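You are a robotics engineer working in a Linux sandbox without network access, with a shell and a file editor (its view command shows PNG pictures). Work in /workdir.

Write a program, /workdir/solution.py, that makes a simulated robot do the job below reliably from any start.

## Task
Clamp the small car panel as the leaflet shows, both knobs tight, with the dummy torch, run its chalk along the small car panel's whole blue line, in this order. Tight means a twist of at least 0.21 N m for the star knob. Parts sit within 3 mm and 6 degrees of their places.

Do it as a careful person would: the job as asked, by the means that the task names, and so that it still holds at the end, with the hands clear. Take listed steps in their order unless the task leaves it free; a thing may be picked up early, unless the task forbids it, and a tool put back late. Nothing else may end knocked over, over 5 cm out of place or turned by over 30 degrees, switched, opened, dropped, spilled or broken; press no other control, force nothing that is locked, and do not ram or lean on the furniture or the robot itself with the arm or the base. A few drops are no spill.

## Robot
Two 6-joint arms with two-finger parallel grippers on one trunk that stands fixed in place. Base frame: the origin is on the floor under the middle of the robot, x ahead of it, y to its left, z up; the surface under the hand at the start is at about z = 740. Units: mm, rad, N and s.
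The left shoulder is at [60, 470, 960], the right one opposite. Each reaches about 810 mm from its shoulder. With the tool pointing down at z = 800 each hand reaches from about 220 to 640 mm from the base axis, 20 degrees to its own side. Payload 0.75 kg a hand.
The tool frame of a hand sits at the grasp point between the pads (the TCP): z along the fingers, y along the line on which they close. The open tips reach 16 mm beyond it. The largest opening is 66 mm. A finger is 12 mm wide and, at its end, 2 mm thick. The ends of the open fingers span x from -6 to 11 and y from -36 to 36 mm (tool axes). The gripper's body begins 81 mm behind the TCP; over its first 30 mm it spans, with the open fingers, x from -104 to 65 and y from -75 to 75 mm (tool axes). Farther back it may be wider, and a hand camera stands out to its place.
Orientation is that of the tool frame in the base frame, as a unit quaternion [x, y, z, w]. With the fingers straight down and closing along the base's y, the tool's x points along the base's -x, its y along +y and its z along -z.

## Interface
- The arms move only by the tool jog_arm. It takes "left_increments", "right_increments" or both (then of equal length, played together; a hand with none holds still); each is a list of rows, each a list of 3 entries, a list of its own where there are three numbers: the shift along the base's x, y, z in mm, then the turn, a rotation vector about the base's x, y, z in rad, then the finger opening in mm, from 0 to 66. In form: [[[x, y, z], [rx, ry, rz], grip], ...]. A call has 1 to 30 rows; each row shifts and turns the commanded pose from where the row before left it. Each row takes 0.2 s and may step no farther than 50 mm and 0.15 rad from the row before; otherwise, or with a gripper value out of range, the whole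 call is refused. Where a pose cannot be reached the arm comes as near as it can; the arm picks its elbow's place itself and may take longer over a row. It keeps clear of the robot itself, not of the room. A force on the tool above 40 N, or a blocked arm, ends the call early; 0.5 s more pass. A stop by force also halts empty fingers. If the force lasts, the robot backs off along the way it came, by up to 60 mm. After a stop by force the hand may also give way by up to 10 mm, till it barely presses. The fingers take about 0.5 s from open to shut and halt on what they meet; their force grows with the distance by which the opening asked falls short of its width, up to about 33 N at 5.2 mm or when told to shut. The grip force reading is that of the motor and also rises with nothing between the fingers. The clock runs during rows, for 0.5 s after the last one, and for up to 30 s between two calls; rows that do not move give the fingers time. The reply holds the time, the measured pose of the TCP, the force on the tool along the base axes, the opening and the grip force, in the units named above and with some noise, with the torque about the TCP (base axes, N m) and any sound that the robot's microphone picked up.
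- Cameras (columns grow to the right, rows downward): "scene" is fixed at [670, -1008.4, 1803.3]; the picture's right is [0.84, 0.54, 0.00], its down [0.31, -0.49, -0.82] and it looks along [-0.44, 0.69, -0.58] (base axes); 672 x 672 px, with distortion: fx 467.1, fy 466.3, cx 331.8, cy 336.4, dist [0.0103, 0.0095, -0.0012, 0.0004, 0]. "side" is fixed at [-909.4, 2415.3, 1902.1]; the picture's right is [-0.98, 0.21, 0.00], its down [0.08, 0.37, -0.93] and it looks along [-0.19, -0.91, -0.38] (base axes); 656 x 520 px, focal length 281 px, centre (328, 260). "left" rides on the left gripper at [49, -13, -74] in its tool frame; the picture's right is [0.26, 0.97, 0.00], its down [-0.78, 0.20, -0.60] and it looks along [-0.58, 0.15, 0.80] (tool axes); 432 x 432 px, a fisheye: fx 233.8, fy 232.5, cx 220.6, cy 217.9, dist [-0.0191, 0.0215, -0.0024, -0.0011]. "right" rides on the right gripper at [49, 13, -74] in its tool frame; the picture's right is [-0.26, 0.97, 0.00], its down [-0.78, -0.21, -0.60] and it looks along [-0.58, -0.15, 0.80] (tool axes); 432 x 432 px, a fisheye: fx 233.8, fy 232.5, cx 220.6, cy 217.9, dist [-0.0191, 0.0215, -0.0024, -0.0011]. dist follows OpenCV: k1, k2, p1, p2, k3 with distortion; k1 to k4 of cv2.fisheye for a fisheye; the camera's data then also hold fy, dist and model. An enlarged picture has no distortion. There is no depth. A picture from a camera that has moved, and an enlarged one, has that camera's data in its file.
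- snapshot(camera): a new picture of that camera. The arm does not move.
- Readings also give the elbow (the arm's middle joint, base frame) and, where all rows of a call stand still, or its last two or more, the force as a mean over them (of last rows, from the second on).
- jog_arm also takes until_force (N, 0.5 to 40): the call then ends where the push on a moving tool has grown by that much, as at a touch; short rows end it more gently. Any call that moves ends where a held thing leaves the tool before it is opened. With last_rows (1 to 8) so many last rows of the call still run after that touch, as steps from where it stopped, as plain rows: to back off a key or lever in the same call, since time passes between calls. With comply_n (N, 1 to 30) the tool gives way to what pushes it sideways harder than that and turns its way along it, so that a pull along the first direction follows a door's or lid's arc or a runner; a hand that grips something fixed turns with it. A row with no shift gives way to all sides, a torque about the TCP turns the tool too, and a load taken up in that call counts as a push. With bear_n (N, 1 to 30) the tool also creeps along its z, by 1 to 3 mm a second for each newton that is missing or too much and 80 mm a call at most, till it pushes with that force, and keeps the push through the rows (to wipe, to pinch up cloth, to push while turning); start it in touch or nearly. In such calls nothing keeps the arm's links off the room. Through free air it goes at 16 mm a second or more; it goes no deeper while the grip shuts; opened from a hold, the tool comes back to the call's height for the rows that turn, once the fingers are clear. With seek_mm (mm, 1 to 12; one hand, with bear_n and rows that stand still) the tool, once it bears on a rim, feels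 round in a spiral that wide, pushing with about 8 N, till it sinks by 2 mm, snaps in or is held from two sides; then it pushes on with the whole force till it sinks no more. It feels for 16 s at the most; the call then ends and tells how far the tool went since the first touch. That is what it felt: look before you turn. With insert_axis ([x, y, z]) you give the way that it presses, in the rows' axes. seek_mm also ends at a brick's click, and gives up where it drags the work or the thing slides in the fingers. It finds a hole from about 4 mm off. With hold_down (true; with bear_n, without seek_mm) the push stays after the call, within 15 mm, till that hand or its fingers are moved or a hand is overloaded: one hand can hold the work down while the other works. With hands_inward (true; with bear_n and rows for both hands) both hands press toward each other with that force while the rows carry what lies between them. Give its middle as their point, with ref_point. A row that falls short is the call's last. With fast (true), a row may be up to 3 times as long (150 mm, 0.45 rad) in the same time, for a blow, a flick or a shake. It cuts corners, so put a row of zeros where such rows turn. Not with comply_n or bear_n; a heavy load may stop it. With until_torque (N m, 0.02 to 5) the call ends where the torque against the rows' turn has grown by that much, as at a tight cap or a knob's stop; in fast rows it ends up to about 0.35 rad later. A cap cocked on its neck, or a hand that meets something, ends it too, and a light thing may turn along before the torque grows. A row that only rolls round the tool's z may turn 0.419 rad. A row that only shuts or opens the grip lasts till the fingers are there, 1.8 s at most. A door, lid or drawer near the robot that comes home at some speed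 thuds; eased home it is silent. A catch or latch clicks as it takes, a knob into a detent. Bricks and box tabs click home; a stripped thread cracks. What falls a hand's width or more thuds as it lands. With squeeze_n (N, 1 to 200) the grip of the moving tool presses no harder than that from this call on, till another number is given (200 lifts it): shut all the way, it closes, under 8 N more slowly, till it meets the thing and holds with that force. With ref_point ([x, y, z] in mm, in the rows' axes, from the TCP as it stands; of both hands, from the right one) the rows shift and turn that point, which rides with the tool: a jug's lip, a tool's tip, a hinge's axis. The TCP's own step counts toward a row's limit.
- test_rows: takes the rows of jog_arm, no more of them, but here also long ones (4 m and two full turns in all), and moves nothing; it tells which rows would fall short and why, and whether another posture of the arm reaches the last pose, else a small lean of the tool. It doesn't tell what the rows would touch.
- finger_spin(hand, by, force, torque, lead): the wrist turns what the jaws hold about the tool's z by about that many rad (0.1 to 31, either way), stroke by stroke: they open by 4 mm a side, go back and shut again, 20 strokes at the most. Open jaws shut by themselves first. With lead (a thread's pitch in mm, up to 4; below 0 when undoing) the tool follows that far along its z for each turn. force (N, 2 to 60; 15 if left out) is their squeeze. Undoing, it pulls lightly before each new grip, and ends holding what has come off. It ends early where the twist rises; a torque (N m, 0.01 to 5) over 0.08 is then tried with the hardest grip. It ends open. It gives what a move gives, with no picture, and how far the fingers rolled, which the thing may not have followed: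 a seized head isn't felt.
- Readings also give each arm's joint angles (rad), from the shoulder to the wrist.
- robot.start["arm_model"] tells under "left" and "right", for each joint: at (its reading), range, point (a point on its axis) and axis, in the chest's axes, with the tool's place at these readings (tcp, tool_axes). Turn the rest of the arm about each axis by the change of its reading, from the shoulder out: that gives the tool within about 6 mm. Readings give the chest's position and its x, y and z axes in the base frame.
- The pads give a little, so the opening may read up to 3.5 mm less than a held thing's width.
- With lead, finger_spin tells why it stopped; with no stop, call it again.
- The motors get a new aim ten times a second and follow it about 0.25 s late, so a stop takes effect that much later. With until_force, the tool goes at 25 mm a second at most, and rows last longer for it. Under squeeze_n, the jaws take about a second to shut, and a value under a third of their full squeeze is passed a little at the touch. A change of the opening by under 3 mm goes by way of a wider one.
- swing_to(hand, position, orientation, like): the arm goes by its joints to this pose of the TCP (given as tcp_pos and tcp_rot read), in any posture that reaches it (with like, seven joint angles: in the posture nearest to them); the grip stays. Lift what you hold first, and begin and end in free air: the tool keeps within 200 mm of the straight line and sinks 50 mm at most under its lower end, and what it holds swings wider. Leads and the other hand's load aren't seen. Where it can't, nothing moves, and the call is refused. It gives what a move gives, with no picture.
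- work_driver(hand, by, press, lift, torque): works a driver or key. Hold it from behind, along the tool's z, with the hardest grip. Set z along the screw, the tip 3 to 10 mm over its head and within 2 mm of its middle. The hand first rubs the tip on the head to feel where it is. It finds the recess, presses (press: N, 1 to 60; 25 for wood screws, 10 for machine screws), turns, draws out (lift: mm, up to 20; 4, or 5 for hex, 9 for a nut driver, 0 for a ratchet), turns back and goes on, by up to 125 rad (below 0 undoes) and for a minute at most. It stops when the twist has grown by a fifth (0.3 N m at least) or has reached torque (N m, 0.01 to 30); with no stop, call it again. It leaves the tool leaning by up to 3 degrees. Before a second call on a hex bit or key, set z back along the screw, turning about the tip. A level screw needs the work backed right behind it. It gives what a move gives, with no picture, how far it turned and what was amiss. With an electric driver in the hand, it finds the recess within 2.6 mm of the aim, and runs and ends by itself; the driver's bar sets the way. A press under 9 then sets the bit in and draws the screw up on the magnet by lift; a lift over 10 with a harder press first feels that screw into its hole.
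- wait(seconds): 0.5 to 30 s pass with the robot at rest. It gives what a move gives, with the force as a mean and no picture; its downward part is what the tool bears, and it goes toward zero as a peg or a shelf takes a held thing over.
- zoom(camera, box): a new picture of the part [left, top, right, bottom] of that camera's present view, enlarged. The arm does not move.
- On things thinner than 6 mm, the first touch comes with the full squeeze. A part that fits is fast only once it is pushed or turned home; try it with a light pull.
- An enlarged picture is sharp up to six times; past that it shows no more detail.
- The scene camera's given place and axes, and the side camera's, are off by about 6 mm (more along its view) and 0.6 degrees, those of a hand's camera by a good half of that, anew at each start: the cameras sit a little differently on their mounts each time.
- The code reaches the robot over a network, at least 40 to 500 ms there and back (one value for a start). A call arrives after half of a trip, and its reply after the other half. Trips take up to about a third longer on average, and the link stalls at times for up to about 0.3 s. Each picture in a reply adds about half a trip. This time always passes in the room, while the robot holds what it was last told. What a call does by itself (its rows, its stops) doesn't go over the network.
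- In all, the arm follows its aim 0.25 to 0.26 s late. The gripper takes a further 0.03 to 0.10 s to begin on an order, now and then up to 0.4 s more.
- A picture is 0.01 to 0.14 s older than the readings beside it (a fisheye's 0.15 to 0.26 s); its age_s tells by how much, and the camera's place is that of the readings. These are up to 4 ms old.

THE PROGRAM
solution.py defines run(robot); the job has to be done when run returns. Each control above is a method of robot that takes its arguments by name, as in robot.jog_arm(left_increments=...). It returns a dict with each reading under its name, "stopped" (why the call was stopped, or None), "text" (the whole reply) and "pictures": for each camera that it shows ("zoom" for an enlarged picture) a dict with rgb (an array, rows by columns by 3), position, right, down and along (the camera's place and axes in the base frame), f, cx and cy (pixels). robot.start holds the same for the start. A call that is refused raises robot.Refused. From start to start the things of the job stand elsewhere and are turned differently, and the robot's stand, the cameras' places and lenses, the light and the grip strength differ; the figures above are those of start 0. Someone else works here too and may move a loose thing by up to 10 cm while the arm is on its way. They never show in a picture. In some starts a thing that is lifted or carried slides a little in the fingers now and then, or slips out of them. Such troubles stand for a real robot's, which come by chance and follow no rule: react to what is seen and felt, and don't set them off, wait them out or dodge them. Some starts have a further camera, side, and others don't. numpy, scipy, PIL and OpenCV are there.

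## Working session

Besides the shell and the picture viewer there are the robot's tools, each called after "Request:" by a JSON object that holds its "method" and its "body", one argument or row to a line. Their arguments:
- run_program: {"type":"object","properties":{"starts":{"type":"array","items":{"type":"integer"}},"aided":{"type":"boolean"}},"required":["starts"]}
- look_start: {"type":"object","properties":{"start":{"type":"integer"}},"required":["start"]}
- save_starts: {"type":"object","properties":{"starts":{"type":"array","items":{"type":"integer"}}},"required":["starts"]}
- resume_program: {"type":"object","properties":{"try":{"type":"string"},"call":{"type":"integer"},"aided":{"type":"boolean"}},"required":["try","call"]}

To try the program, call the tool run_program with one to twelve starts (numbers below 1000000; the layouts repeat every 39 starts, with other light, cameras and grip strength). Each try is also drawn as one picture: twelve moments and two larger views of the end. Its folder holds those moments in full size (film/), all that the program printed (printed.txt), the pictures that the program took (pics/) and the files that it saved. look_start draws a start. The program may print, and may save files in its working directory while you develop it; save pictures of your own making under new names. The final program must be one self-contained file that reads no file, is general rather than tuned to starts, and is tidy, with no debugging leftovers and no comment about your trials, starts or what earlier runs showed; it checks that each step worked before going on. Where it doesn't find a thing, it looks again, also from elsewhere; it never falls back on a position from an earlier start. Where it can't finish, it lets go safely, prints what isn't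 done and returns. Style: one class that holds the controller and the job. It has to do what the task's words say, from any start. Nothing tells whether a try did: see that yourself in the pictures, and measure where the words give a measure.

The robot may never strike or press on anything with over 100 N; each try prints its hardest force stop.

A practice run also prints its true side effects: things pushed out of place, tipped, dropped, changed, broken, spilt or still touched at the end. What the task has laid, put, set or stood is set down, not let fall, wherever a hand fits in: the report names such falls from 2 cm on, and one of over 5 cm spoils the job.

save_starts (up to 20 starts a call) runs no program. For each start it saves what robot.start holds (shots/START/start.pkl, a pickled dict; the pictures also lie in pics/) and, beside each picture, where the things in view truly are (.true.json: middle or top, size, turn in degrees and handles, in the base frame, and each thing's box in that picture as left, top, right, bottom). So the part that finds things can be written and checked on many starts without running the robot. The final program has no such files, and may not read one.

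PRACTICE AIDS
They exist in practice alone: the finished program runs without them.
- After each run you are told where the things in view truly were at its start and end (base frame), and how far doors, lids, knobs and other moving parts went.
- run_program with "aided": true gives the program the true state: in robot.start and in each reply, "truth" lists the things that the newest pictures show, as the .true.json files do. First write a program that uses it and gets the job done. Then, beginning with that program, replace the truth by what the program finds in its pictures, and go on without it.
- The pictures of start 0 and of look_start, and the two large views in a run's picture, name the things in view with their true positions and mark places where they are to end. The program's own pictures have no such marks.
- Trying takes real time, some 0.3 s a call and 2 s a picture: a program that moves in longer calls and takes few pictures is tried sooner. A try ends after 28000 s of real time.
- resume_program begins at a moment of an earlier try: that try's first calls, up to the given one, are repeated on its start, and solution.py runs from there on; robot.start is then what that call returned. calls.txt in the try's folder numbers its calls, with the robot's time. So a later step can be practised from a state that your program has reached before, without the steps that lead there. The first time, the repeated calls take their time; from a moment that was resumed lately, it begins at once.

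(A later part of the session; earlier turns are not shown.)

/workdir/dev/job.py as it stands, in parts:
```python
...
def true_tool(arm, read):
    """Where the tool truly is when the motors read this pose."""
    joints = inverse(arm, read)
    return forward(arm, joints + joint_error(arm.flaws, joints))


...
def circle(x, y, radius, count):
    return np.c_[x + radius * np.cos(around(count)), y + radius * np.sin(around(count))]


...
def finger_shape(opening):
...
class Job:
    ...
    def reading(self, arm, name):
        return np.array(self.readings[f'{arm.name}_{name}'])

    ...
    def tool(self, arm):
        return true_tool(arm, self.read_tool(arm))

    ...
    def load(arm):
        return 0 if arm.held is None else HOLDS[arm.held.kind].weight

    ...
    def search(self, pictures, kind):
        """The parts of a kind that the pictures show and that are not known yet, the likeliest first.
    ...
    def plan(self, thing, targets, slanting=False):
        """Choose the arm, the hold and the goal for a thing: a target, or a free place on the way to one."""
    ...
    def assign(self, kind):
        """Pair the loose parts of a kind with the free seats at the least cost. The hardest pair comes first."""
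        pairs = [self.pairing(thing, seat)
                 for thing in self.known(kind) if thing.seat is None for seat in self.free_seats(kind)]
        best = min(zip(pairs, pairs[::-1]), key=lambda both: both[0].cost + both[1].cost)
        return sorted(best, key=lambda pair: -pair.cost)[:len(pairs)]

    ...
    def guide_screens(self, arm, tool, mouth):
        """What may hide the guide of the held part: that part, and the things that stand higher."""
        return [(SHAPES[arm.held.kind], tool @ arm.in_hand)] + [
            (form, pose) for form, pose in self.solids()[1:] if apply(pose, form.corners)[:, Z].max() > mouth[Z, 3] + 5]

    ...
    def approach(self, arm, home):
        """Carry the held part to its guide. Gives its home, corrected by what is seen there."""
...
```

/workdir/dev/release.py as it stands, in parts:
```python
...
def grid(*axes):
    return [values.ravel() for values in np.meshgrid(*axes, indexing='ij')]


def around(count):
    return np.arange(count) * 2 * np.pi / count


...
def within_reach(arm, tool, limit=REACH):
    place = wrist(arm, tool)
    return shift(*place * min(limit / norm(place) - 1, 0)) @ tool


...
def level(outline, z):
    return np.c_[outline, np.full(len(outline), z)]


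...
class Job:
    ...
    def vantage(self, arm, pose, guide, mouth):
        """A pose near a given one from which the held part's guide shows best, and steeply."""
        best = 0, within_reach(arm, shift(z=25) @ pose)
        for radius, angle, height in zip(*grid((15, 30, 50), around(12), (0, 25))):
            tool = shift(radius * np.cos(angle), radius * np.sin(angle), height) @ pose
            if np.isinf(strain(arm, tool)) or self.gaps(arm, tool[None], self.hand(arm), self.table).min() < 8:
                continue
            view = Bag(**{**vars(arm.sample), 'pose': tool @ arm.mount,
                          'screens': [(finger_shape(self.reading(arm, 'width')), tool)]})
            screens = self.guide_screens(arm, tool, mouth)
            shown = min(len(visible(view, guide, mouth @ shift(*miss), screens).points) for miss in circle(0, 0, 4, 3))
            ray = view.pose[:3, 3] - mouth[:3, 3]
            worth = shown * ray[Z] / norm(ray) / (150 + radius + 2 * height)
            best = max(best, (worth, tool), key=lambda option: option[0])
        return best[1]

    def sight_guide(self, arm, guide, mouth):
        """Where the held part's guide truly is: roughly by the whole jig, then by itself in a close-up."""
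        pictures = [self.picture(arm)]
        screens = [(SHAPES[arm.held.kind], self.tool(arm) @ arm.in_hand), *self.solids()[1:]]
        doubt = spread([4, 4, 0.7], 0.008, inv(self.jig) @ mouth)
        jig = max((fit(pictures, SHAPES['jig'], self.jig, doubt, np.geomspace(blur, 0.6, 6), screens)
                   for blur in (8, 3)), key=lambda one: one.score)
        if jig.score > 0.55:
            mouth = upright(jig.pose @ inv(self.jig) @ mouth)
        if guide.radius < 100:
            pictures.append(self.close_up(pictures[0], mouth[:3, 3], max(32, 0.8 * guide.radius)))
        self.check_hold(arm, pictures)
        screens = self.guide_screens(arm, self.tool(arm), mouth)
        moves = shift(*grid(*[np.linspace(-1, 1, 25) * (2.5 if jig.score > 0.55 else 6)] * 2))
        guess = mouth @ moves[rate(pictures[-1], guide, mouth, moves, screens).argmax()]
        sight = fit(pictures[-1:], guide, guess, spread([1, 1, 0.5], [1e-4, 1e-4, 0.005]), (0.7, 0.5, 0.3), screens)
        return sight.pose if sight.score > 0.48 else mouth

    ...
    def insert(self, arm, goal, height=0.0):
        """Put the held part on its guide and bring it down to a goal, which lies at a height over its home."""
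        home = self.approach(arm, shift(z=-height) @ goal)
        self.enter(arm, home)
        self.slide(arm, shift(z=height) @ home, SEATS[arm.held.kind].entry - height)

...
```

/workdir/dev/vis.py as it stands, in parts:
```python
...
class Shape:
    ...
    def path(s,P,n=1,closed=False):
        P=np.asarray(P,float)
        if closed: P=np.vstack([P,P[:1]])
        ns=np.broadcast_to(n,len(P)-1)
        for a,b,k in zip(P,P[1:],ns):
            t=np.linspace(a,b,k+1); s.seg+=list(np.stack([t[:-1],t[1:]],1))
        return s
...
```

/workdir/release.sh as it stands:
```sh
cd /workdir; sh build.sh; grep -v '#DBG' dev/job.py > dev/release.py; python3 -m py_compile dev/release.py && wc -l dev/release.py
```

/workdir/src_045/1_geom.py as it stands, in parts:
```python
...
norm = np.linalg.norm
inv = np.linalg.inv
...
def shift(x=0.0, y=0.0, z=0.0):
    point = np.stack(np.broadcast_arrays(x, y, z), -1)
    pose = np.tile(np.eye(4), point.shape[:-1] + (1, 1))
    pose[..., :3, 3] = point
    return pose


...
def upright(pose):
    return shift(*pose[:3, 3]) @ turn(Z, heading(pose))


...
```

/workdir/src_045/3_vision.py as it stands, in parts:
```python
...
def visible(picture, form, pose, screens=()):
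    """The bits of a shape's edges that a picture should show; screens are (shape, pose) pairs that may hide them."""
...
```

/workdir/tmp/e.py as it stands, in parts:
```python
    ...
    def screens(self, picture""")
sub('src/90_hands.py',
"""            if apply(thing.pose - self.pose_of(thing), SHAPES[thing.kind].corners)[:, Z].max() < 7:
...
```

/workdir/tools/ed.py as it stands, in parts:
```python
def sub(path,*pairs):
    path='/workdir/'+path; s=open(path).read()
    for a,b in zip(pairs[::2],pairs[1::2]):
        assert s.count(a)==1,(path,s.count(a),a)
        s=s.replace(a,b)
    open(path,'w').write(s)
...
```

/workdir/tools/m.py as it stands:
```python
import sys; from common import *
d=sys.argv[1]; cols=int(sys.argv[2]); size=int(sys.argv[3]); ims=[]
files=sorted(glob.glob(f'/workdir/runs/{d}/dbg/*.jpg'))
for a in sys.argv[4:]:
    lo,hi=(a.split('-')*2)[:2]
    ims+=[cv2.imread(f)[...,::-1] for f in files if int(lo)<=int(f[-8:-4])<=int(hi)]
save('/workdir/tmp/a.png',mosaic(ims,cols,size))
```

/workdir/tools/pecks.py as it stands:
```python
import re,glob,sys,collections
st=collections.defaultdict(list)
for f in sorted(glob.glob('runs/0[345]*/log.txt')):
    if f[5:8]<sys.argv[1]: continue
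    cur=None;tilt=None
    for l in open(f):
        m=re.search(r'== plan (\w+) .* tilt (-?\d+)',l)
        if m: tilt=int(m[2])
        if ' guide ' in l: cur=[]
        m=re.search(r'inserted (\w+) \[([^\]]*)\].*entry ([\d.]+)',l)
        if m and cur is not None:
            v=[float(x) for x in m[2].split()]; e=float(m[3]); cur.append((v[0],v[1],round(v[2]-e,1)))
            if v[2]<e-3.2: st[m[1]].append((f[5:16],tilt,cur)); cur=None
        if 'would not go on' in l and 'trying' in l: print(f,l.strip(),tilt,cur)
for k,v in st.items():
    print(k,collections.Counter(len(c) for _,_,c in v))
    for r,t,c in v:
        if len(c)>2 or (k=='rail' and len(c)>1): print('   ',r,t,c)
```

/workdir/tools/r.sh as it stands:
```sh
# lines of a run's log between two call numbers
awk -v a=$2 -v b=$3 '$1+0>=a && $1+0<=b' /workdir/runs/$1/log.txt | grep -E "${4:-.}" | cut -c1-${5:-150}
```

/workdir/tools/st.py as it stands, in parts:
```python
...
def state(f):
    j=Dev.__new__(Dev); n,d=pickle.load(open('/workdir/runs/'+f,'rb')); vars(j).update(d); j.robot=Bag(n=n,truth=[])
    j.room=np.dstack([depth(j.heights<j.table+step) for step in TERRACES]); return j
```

View /workdir/tmp/a.png

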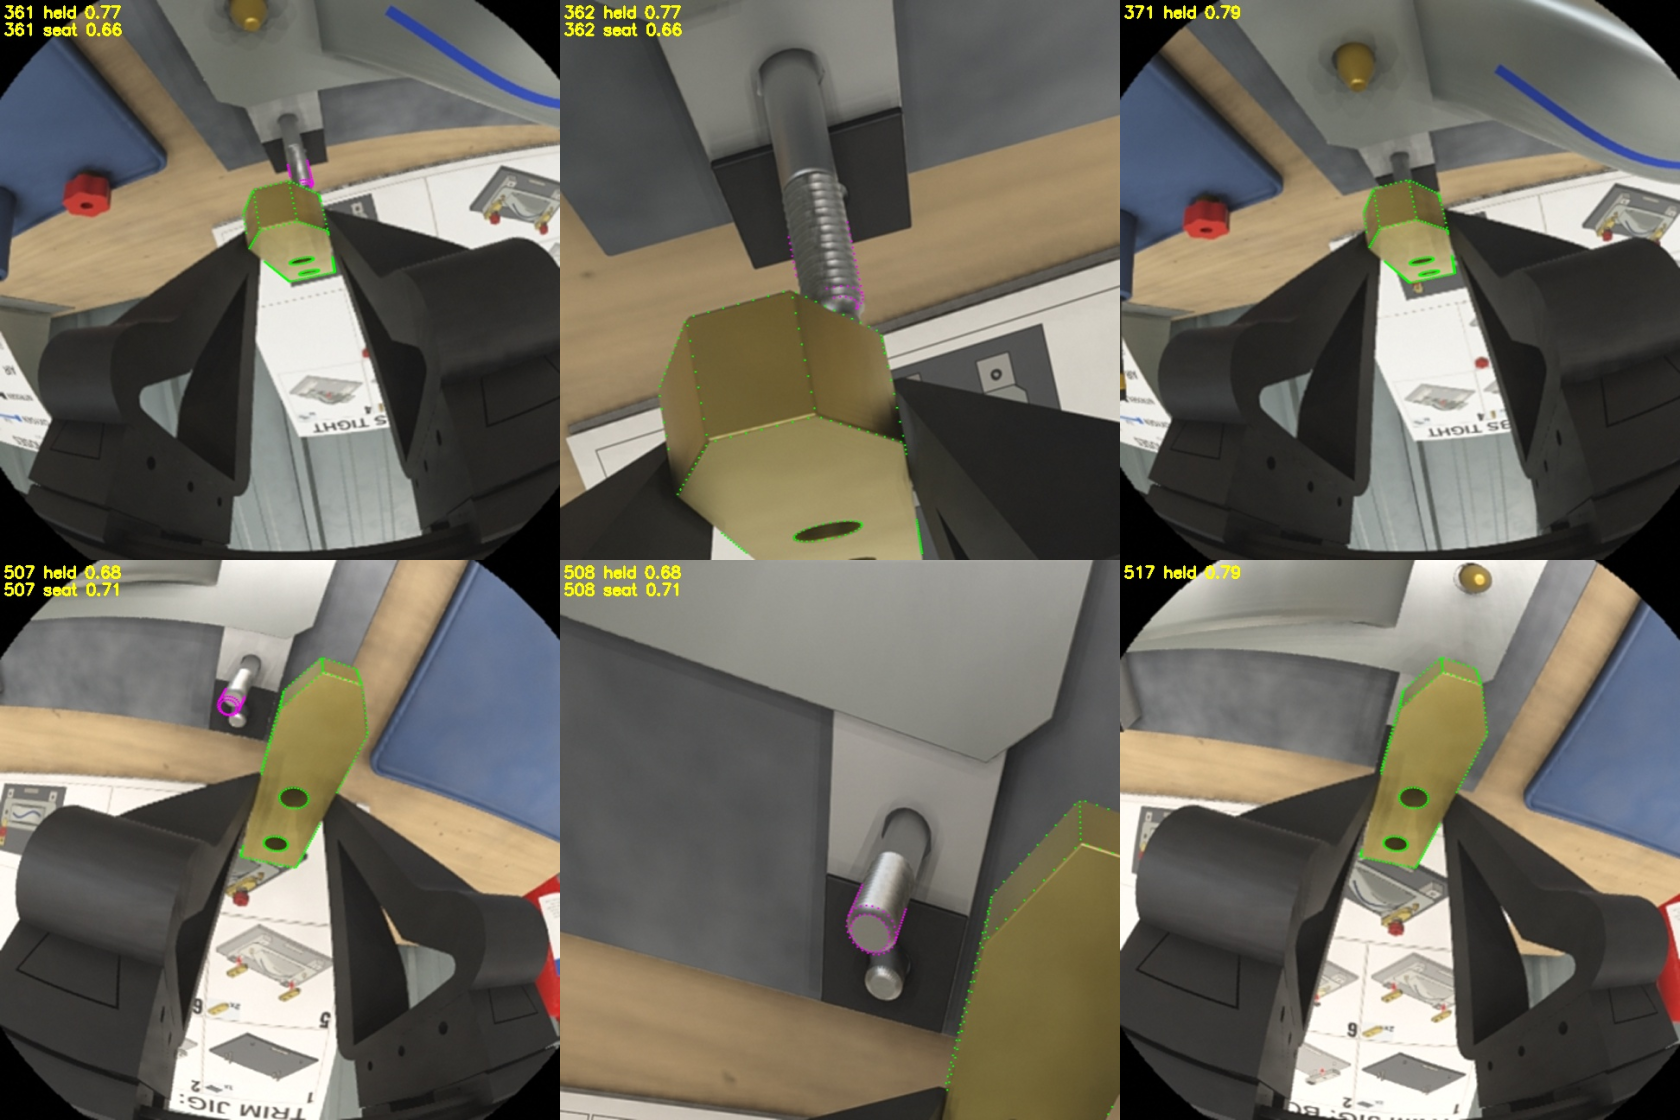

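```bash
cd /workdir && python3 tools/pecks.py 044 | cut -c1-200 | grep -E "Counter"; cat > tmp/t.py <<'EOF'
import re,glob
rows=[]
for f in sorted(glob.glob('runs/04[45]*/log.txt')+glob.glob('runs/03[68]*/log.txt')):
    cur=None
    for l in open(f):
        m=re.search(r'== plan (\w+) .* tilt (-?\d+)',l)
        if m: tilt=int(m[2])
        m=re.search(r'^(\d+) \d+ guide ([\d.]+) (\d+) \[([^\]]*)\] jig ([\d.]+)',l)
        if m: cur=[]; g=m
        m=re.search(r'inserted (\w+) \[([^\]]*)\].*entry ([\d.]+)',l)
        if m and cur is not None:
            v=[float(x) for x in m[2].split()]; e=float(m[3]); cur.append(round(v[2]-e,1))
            if v[2]<e-3.2:
                if m[1] in('rail','strap','collar','knob'): rows.append((len(cur),m[1],f[5:16],g[1],tilt,float(g[2]),int(g[3]),g[4],g[5],cur[0],v[:2]))
                cur=None
import numpy as np
for lo,hi in((0,15),(15,25),(25,32),(32,40),(40,99)):
    r=[x[0] for x in rows if lo<=x[6]<hi]; print(lo,hi,len(r),np.mean(r).round(2),max(r))
for lo,hi in((-40,20),(20,33),(33,42),(42,99)):
    r=[x[0] for x in rows if lo<=x[4]<hi]; print('tilt',lo,hi,len(r),np.mean(r).round(2),max(r))
for x in sorted(rows,reverse=True)[:14]: print(x)
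EOF
python3 tmp/t.py
```

```text
rail Counter({1: 18, 2: 6, 4: 2})
pin Counter({1: 21, 2: 2, 3: 2, 4: 1})
panel Counter({1: 13})
strap Counter({1: 22, 4: 2, 9: 1, 2: 1})
collar Counter({1: 20, 2: 4, 3: 2})
knob Counter({1: 22, 2: 3, 10: 1})
torch Counter({1: 13})
0 15 3 3.0 4
15 25 3 3.67 9
25 32 11 1.09 2
32 40 65 1.32 10
40 99 79 1.28 4
tilt -40 20 53 1.25 4
tilt 20 33 54 1.13 4
tilt 33 42 30 1.2 3
tilt 42 99 24 2.33 10
(10, 'knob', '044_start61', '658', 50, 0.52, 36, '5.  3.8 0.1', '0.52', 2.4, [-3.3, 2.3])
(9, 'strap', '045_start28', '362', 45, 0.66, 24, '-0.2 -2.1 -0.4', '0.84', 0.8, [-0.0, 2.0])
(4, 'strap', '045_start28', '508', 18, 0.71, 48, '1.3 3.5 0.2', '0.73', -1.6, [-0.3, -2.1])
(4, 'strap', '044_start61', '430', 45, 0.76, 9, '0.1 1.  0. ', '0.79', 1.9, [-0.8, -3.2])
(4, 'rail', '045_start27', '113', 27, 0.6, 44, '-1.1 -0.1  0.1', '0.67', -0.2, [1.2, -1.8])
(4, 'rail', '044_start61', '137', 54, 0.0, 0, '-2.5 -2.5  0. ', '0.87', 2.4, [-1.0, -2.8])
(3, 'collar', '045_start28', '588', 50, 0.58, 41, '-0.2  0.4  0.1', '0.76', -0.4, [-0.1, 2.3])
(3, 'collar', '044_start24', '490', 18, 0.59, 42, ' 0.1 -0.  -0.1', '0.79', -1.6, [1.2, 0.7])
(3, 'collar', '038_start21', '508', 45, 0.59, 41, '-0.2 -0.3  0.6', '0.79', -1.3, [-0.2, 0.5])
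(3, 'collar', '036_start56', '597', 41, 0.63, 46, '-0.1 -0.2  0.3', '0.74', -1.4, [0.4, 3.0])
(2, 'strap', '045_start47', '404', 41, 0.54, 38, ' 0.  -0.1 -0. ', '0.65', -0.7, [-0.7, 0.4])
(2, 'strap', '036_start56', '544', 45, 0.74, 41, ' 0.6 -1.3  0. ', '0.75', 1.2, [-0.2, 2.0])
(2, 'strap', '036_start56', '464', 14, 0.65, 44, '-0.  -0.3  0.1', '0.82', 1.2, [-0.1, -0.4])
(2, 'rail', '045_start47', '179', -27, 0.8, 47, ' 0.3 -0.6 -0.1', '0.83', -0.9, [0.6, 1.4])
```

```bash
cd /workdir && cat > tools/van.py <<'EOF'
# what the vantage shows of each guide, for the planned deliveries of a run
from st import *
def view(j,arm,tool): return Bag(**{**vars(arm.sample),'pose':tool@arm.mount,'screens':[(finger_shape(j.reading(arm,'width')),tool)]})
for run,mark,kind in [a.split(':') for a in sys.argv[1:]]:
    j=state('%s/mark_%s.pkl'%(run,mark)); pair=j.assign(kind)[0]; p=j.plan(pair.thing,pair.targets)
    if not p.direct: pair.thing.pose=p.goal; p=j.plan(pair.thing,pair.targets)
    arm=p.arm; arm.held=pair.thing; arm.in_hand=inv(p.hold); j.readings[arm.name+'_width']=HOLDS[kind].width; out=[]
    def vantage(arm,pose,guide,mouth):
        t=time.time(); tool=Job.vantage(j,arm,pose,guide,mouth); ray=(tool@arm.mount-mouth)[:3,3]
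        print(run,kind,'tilt %.0f'%np.degrees(-np.arcsin(p.hold[2,0])),(tool-pose)[:3,3],[len(visible(view(j,arm,tool),guide,mouth@shift(*m),j.guide_screens(arm,tool,mouth)).points) for m in [(0,0),*circle(0,0,6,4)]],'elev %.0f dist %.0f t %.1f'%(np.degrees(np.arcsin(ray[2]/norm(ray))),norm(ray),time.time()-t)); 1/0
    j.vantage=vantage
    try: j.approach(arm,shift(z=-pair.perch)@upright(p.goal))
    except ZeroDivisionError: pass
EOF
cat > tmp/v.sh <<'EOF'
export OPENBLAS_NUM_THREADS=1
python3 tools/van.py 045_start28:panel:strap 044_start61:panel:strap 045_start47:pin:panel 045_start39:collar:knob 045_start39:rail:pin > tmp/b.txt &
python3 tools/van.py 044_start61:torch:rail 045_start26:pin:panel 045_start39:pin:panel 045_start39:torch:rail 045_start39:panel:strap; wait; cat tmp/b.txt
EOF
sh tmp/v.sh; grep -n "^def visible" -A28 src/3_vision.py; grep -n "^def strain" -A12 src/1_geom.py
```

```text
044_start61 rail tilt 54 [ 0.  0. 25.] [0, 0, 0, 0, 0] elev 24 dist 182 t 0.4
045_start26 panel tilt 54 [ 0.  0. 25.] [0, 0, 0, 0, 0] elev 42 dist 134 t 0.4
045_start39 panel tilt 41 [50.  0. 25.] [20, 20, 18, 20, 22] elev 48 dist 151 t 0.5
045_start39 rail tilt 23 [ 25.  -43.3   0. ] [75, 75, 75, 75, 75] elev 45 dist 138 t 0.5
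045_start39 strap tilt 18 [15. 26.  0.] [75, 75, 75, 75, 75] elev 60 dist 113 t 0.3
045_start28 strap tilt 45 [ 26. -15.   0.] [75, 75, 75, 75, 75] elev 33 dist 107 t 0.3
044_start61 strap tilt 45 [ 7.5 13.   0. ] [75, 75, 60, 75, 75] elev 31 dist 116 t 0.3
045_start47 panel tilt 41 [ -7.5 -13.   25. ] [7, 7, 9, 7, 5] elev 45 dist 152 t 0.2
045_start39 knob tilt 23 [13.  -7.5  0. ] [75, 75, 75, 75, 75] elev 59 dist 118 t 0.4
045_start39 pin tilt 0 [ -7.5 -13.    0. ] [34, 34, 34, 34, 34] elev 76 dist 139 t 0.3
51:def visible(picture, form, pose, screens=()):
52-    """The bits of a shape's edges that a picture should show; screens are (shape, pose) pairs that may hide them."""
53-    eye = picture.pose[:3, 3]
54-    pieces = contours(form, apply(inv(pose), eye))
55-    points = apply(pose, pieces.mean(1))
56-    keep = np.flatnonzero(framed(picture, project(picture, points)))
57-    keep = keep[~hidden(eye, points[keep], form, pose, -0.1)]
58-    for screen in [*picture.screens, *screens]:
59-        keep = keep[~hidden(eye, points[keep], *screen, 0.7)]
60-    ends = project(picture, apply(pose, pieces[keep]))
61-    along = ends[:, 1] - ends[:, 0]
62-    length = norm(along, axis=1) + 1e-9
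63-    weight, cells = np.minimum(length / 3, 1), np.unique(ends.mean(1) // 3 @ [1, 1e4], return_inverse=True)[1]
64-    return Bag(pieces=pieces[keep], points=pieces[keep].mean(1), pixels=ends.mean(1),
65-               weight=weight / np.maximum(np.bincount(cells, weight)[cells] / 1.5, 1),  # crowded edges show as one
66-               normals=along[:, ::-1] * [-1, 1] / length[:, None])
67-
68-
69-def edge_peaks(picture, bits, reach):
70-    """Where the picture has edges along each bit's normal, and how plain they are (0 to 1)."""
71-    steps = np.arange(-reach - 2, reach + 3)
72-    lines = bits.pixels[:, None] + steps[:, None] * bits.normals[:, None]
73-    along = bits.normals[:, None, ::-1] * [1, -1]
74-    values = sum(sample(picture.image, lines + side * along, cv2.INTER_CUBIC) for side in (-1, 0, 1)) / 3
75-    slope = norm(values[:, 2:] - values[:, :-2], axis=2) / 2
76-    before, here, after = slope[:, :-2], slope[:, 1:-1], slope[:, 2:]
77-    peak = (here >= before) & (here > after) & (here > 2)
78-    places = steps[2:-2] + peak * 0.5 * (before - after) / np.minimum(before - 2 * here + after, -1e-6)
79-    return places, peak * here ** 2 / (here ** 2 + 36)
163:def strain(arm, tool):
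164-    """How awkward tool poses are for an arm; infinite where it cannot work."""
165-    q = np.abs(np.moveaxis(inverse(arm, tool), -1, 0))
166-    place = wrist(arm, tool)
167-    total = 2 * np.maximum((norm(place, axis=-1) - 565) / (REACH - 565), 0) ** 2
168-    for value, easy, limit in ((norm(place, axis=-1), 540, REACH), (-norm(place[..., :2], axis=-1), -230, -150),
169-                               (q[1], 1.3, 1.39), (q[3], 1.0, 2.2), (-q[4], -0.5, -0.2), (q[4], 1.5, 2.0),
170-                               (q[5], 2.3, 2.9)):
171-        excess = np.maximum(value - easy, 0) / (limit - easy)
172-        total = total + np.where(excess < 1, excess ** 2, np.inf)
173-    return total
174-
175-
```

```bash
cd /workdir && sh tools/r.sh 045_start26 464 476 '' 100;  sh tools/r.sh 045_start26 562 586 'lower|grip' 100; python3 tools/m.py 045_start26 3 560 463-464 470-471 561-561 578-578
```

```text
464 700 locate collar 0.72 [-1.1  4.7  9.1  0.6 -0.9 -0. ]
466 704   hover [-1.6  1.1 -0.7] [0. 0. 0.] [ 0.3  0.1 -0. ]
467 706   hover [-2.3 -0.2 -2.1] [-1.4  1.  -0.6] [0.3 0.8 0.3]
468 707   hover [1.8 0.5 2.4] [-2.8  0.8 -1.9] [0.2 0.1 0.2]
471 708 locate collar 0.68 [-0.7 -1.1  1.1 -0.6  0.6 -0. ]
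471 708   lower [ 0.7 -1.  -8.2] [0. 0.] [-5.1 -0.1  2.2]
472 710   lower [ 0.1 -0.8 -4.4] [0.  0.3] [-3.5 -0.5  2.2]
473 711   lower [-1.8 -0.3 -3.8] [0.2 3.7] [-2.5 -0.9  2.4]
474 712   lower [-2.4 -0.1 -2.2] [2.3 5.8] [-2.1 -0.3  4.5]
475 713   lower [-2.3 -0.  -1.9] [2.8 7.7] [-2.5  0.3  5. ]
476 715 gripped 0.1 [11.5 -7.3 -6.1]
562 842   lower [ -1.5   0.8 -13.2] [0. 0.] [-5.9 -0.6  0.9]
563 844   lower [-0.8  0.7 -9.9] [1.5 0.7] [-4.9 -0.1  2.4]
564 845   lower [ 0.5  0.6 -4.6] [ 1.9 -0.6] [-6.4  0.1  2.8]
565 846   lower [ 0.2 -0.9 -1.1] [ 1.1 -0.3] [-6.2  0.2  2. ]
566 847   lower [-0.7 -0.8  0.4] [-0.4 -0.7] [-6.1 -0.4  0.5]
579 869   lower [ -0.4   0.2 -12.6] [0. 0.] [-5.  -0.3  2.4]
580 871   lower [ 0.7 -0.7 -8.4] [ 0.3 -0.2] [-4.8 -0.8  2.7]
581 872   lower [-0.1 -0.9 -4.9] [0.7 0.2] [-5.1 -0.4  3.1]
582 873   lower [-1.7 -0.6 -3. ] [0.7 2.2] [-3.9 -0.1  3.2]
583 874   lower [-2.3 -0.2 -1.9] [1.2 4.2] [-2.4  0.8  3.9]
584 875   lower [-2.4 -0.2 -1.6] [2.6 5.8] [-2.8  0.2  5.3]
585 876   lower [-2.6 -0.2 -1.5] [1.3 7.2] [1.9 0.7 4. ]
586 877 gripped 19.2 [ 6.6 -1.1 -1. ]
```

View /workdir/tmp/a.png

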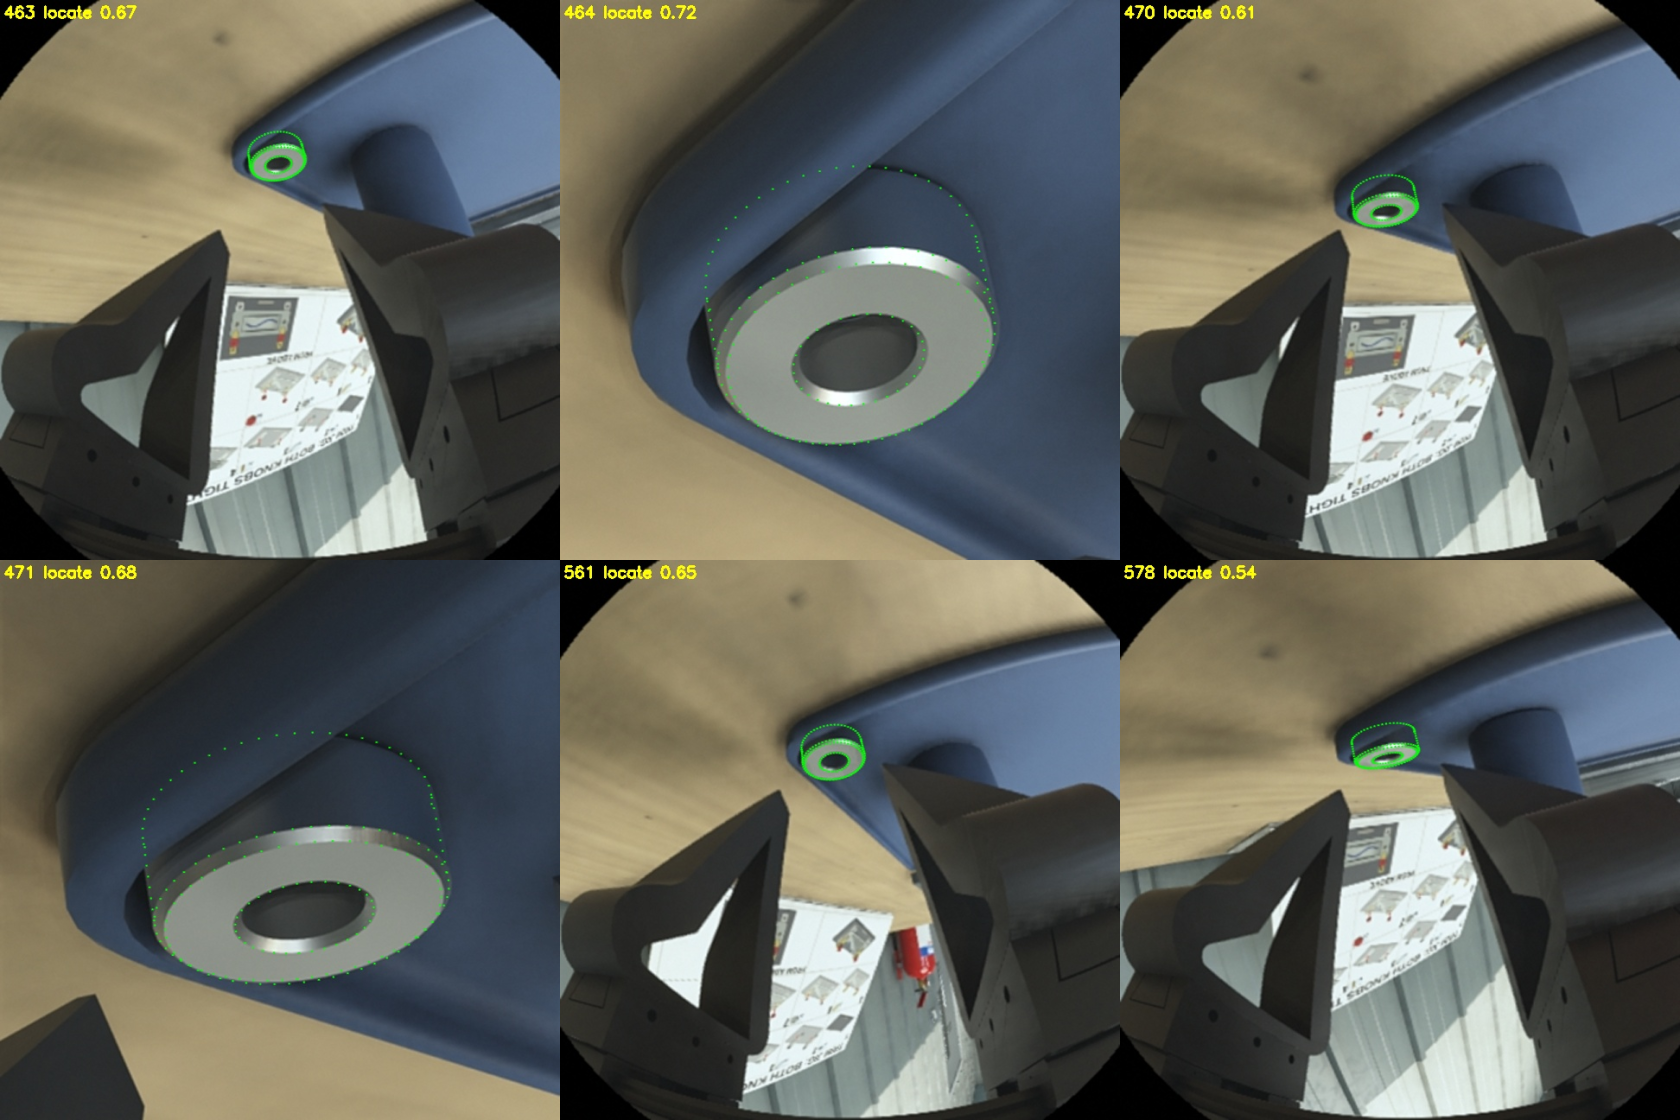

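```bash
cd /workdir && cat > tmp/e1.py <<'EOF'
import sys; sys.path.insert(0,'tools')
from ed import *
sub('src/90_hands.py','''in zip(*grid((15, 30, 50), around(12), (0, 25))):
''','''in zip(*grid((15, 30, 50, 80), around(12), (0, 25))):
            if radius > 50 and best[0]:
                break
''','circle(0, 0, 4, 3))','circle(0, 0, 7, 4))')
EOF
python3 tmp/e1.py && sh build.sh && sh release.sh; grep -n "^def grid" -A3 src/1_geom.py; sh tmp/v.sh; awk 'length>120' dev/release.py; grep -nE "DBG|trace|truth|pickle|open\(|import|self\.show|self\.mark" dev/release.py; head -30 dev/release.py
```

```text
2180 dev/release.py
83:def grid(*axes):
84-    return [values.ravel() for values in np.meshgrid(*axes, indexing='ij')]
85-
86-
044_start61 rail tilt 54 [ 40.  -69.3   0. ] [75, 51, 75, 75, 75] elev 12 dist 239 t 0.4
045_start26 panel tilt 54 [40.  69.3  0. ] [6, 5, 2, 7, 8] elev 21 dist 183 t 0.4
045_start39 panel tilt 41 [30.  0.  0.] [16, 16, 14, 16, 18] elev 42 dist 129 t 0.5
045_start39 rail tilt 23 [ 25.  -43.3   0. ] [75, 75, 75, 75, 75] elev 45 dist 138 t 0.4
045_start39 strap tilt 18 [15. 26.  0.] [75, 75, 75, 75, 75] elev 60 dist 113 t 0.3
045_start28 strap tilt 45 [ 26. -15.   0.] [75, 75, 75, 75, 75] elev 33 dist 107 t 0.3
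044_start61 strap tilt 45 [ 7.5 13.  25. ] [75, 75, 75, 75, 75] elev 40 dist 130 t 0.3
045_start47 panel tilt 41 [ 0. 15. 25.] [7, 9, 9, 6, 6] elev 39 dist 171 t 0.2
045_start39 knob tilt 23 [13.  -7.5  0. ] [75, 75, 75, 75, 75] elev 59 dist 118 t 0.5
045_start39 pin tilt 0 [ -7.5 -13.    0. ] [34, 34, 34, 34, 34] elev 76 dist 139 t 0.4
5:from copy import copy
6:from types import SimpleNamespace as Bag
8:import cv2
9:import numpy as np
10:from scipy.optimize import least_squares
11:from scipy.spatial import ConvexHull
12:from scipy.spatial.transform import Rotation
"""Clamp the small car panel in the trim jig, then chalk its blue line.

Lengths are in mm and angles in rad. A pose is a 4 x 4 matrix; most helpers also take stacks of poses.
"""
from copy import copy
from types import SimpleNamespace as Bag

import cv2
import numpy as np
from scipy.optimize import least_squares
from scipy.spatial import ConvexHull
from scipy.spatial.transform import Rotation

X, Y, Z = range(3)
norm = np.linalg.norm
inv = np.linalg.inv


# ---------------------------------------------------------------- poses

def shift(x=0.0, y=0.0, z=0.0):
    point = np.stack(np.broadcast_arrays(x, y, z), -1)
    pose = np.tile(np.eye(4), point.shape[:-1] + (1, 1))
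    pose[..., :3, 3] = point
    return pose


def turn(axis, angle):
    pose = np.tile(np.eye(4), np.shape(angle) + (1, 1))
    i, j = (axis + 1) % 3, (axis + 2) % 3
```

```bash
cd /workdir && cat > tmp/e1.py <<'EOF'
import sys; sys.path.insert(0,'tools')
from ed import *
sub('src/90_hands.py','''in zip(*grid((15, 30, 50, 80), around(12), (0, 25))):
            if radius > 50 and best[0]:
                break
''','''in zip(*grid((15, 30, 50), around(12), (0, 25))):
''')
EOF
python3 tmp/e1.py && sh build.sh && sh release.sh; cat > tmp/t.py <<'EOF'
import sys,re; sys.path.insert(0,'tools')
from st import *
for run in ('045_start28','044_start61','045_start47'):
    L=open('runs/%s/log.txt'%run).read().splitlines()
    for i,l in enumerate(L):
        if ' route ' in l: goal=np.array(re.findall(r'\[([^\]]*)\]',l)[-1].split(),float)
        if ' guide ' in l:
            n=int(l.split()[0]); f=[x for x in('runs/%s/dbg/%04d_seat.pkl'%(run,k) for k in(n,n-1)) if os.path.exists(x)][0]
            p=pickle.load(open(f,'rb'))['pictures']; t=[true_tool(q.arm,q.read) for q in p]
            print(run[-2:],n,l.split()[3:5],goal,t[0][:3,3]-goal,(t[-1]-t[0])[:3,3])
EOF
python3 tmp/t.py
```

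```text
2178 dev/release.py
28 112 ['0.59', '41'] [561. -44. 858.] [ 0.1 -3.1 -5.2] [0. 0. 0.]
28 173 ['0.59', '42'] [581. 228. 860.] [-3.  -0.5 -4.7] [0. 0. 0.]
28 226 ['0.88', '31'] [537.   4. 835.] [ 0.3 -4.5 -6.6] [0. 0. 0.]
28 271 ['0.91', '32'] [526. 184. 833.] [-0.3 -1.  -0.7] [0. 0. 0.]
28 317 ['0.79', '11'] [537.  76. 878.] [-1.2  0.3 -3.9] [0. 0. 0.]
28 362 ['0.66', '24'] [573.  -7. 853.] [-3.7  0.3 -6.1] [0. 0. 0.]
28 508 ['0.71', '48'] [595. 231. 855.] [-1.   3.2 -3.5] [0. 0. 0.]
28 588 ['0.58', '41'] [608.  -2. 852.] [-1.9 -0.6 -1.9] [0. 0. 0.]
28 656 ['0.5', '27'] [619. 204. 854.] [-1.5  1.2 -2. ] [0. 0. 0.]
28 705 ['0.49', '35'] [595.   5. 862.] [-0.9 -0.1 -1.3] [0. 0. 0.]
28 745 ['0.62', '43'] [592. 199. 864.] [ 0.5  4.  -2.3] [0. 0. 0.]
28 1145 ['0.94', '110'] [497.  66. 957.] [-3.5  4.9 -7.3] [0. 0. 0.]
61 137 ['0.0', '0'] [583. -59. 882.] [ 1.5 -4.5 -5.3] [0. 0. 0.]
61 222 ['0.53', '33'] [359.  43. 884.] [-1.6 -2.6  0.4] [0. 0. 0.]
61 304 ['0.89', '32'] [594. -40. 835.] [ 2.1 -2.9 -2.9] [0. 0. 0.]
61 346 ['0.89', '31'] [395. -34. 834.] [-2.9  0.6 -6.6] [0. 0. 0.]
61 388 ['0.76', '14'] [500.   9. 877.] [-4.8 -4.1 -8.6] [0. 0. 0.]
61 430 ['0.76', '9'] [594.  -3. 855.] [-1.7 -1.1 -7.9] [0. 0. 0.]
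61 525 ['0.71', '49'] [413.  53. 857.] [-1.9 -2.  -3.6] [0. 0. 0.]
61 571 ['0.63', '44'] [579.  21. 854.] [-2.6  2.9 -2.7] [0. 0. 0.]
61 614 ['0.55', '40'] [387.  48. 854.] [-2.  -0.6 -4.4] [0. 0. 0.]
61 658 ['0.52', '36'] [593.  23. 860.] [-1.9  1.8 -5.2] [0. 0. 0.]
61 767 ['0.45', '32'] [399.  43. 865.] [-2.2  0.3 -3. ] [0. 0. 0.]
61 1177 ['0.95', '110'] [479. -34. 968.] [-1.6  1.9 -1.6] [0. 0. 0.]
47 112 ['0.47', '33'] [601. -23. 856.] [-0.5 -0.7 -4.6] [0. 0. 0.]
47 179 ['0.8', '47'] [637. 224. 881.] [-0.7 -0.5 -2.7] [0. 0. 0.]
47 274 ['0.89', '32'] [640. -20. 830.] [-2.1 -0.5 -4.8] [0. 0. 0.]
47 323 ['0.79', '28'] [655. 180. 832.] [-1.4 -0.5 -2.2] [0. 0. 0.]
47 363 ['0.05', '0'] [634. 120. 877.] [-3.7 -0.4 -9.6] [0. 0. 0.]
47 404 ['0.54', '38'] [582. -47. 853.] [-2.7  0.2 -6.1] [0. 0. 0.]
47 489 ['0.44', '30'] [625. 181. 853.] [-2.1  2.5 -4.4] [0. 0. 0.]
47 536 ['0.51', '36'] [598. -24. 854.] [-0.2 -3.9 -3.2] [0. 0. 0.]
47 591 ['0.55', '41'] [592. 181. 854.] [-1.   1.4 -3.6] [0. 0. 0.]
47 670 ['0.59', '42'] [593. 174. 863.] [ 0.6  2.3 -1.2] [0. 0. 0.]
47 712 ['0.56', '40'] [597. -12. 862.] [-1.  -1.3 -3.7] [0. 0. 0.]
47 1115 ['0.92', '110'] [595.  34. 947.] [-2.7 -0.1 -7. ] [0. 0. 0.]
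```

```bash
cd /workdir && cat > tmp/e1.py <<'EOF'
import sys; sys.path.insert(0,'tools')
from ed import *
sub('src/90_hands.py','''for miss in circle(0, 0, 7, 4))''','''for miss in misses)''',
'''guide shows best, and steeply."""
        best = 0, within_reach(arm, shift(z=25) @ pose)
''','''guide shows well, even if the hand sags."""
        best, misses = (0, within_reach(arm, shift(z=25) @ pose)), level(circle(0, 0, 4, 3), 7)
''')
EOF
python3 tmp/e1.py && sh build.sh && sh release.sh; sh tmp/v.sh; awk 'length>120' dev/release.py; cp -r src src_046; cp dev/release.py solution.py; cp dev/release.py dev/release_046.py; python3 -c "import solution"
```

```text
2178 dev/release.py
044_start61 rail tilt 54 [ 0.  0. 25.] [0, 0, 0, 0, 0] elev 24 dist 182 t 0.3
045_start26 panel tilt 54 [26. 15. 25.] [1, 0, 0, 2, 6] elev 38 dist 146 t 0.4
045_start39 panel tilt 41 [50.  0. 25.] [20, 20, 18, 20, 22] elev 48 dist 151 t 0.5
045_start39 rail tilt 23 [ 25.  -43.3   0. ] [75, 75, 75, 75, 75] elev 45 dist 138 t 0.4
045_start39 strap tilt 18 [15. 26.  0.] [75, 75, 75, 75, 75] elev 60 dist 113 t 0.3
045_start28 strap tilt 45 [ 26. -15.   0.] [75, 75, 75, 75, 75] elev 33 dist 107 t 0.2
044_start61 strap tilt 45 [ 7.5 13.  25. ] [75, 75, 75, 75, 75] elev 40 dist 130 t 0.3
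045_start47 panel tilt 41 [ -7.5 -13.   25. ] [7, 7, 9, 7, 5] elev 45 dist 152 t 0.2
045_start39 knob tilt 23 [13.  -7.5  0. ] [75, 75, 75, 75, 75] elev 59 dist 118 t 0.4
045_start39 pin tilt 0 [ -7.5 -13.    0. ] [34, 34, 34, 34, 34] elev 76 dist 139 t 0.4
```

```bash
cd /workdir && cat > tmp/e1.py <<'EOF'
import sys; sys.path.insert(0,'tools')
from ed import *
sub('src/90_hands.py','return sight.pose if sight.score > 0.48 else mouth','return sight.pose if sight.score > 0.48 and sight.found > 7 else mouth')
EOF
python3 tmp/e1.py && sh build.sh && sh release.sh; rm -r src_046; cp -r src src_046; cp dev/release.py solution.py; cp dev/release.py dev/release_046.py; python3 -c "import solution"; grep -n "return Bag(pose" -B3 -A2 src/3_vision.py
```

```text
2178 dev/release.py
116-                found += weight.sum()
117-                sought += bits.weight.sum()
118-            pose = pose @ twist(np.linalg.solve(stiffness, pull))
119:    return Bag(pose=pose, doubt=inv(stiffness), score=found / (sought + 2), found=found)
120-
121-
```

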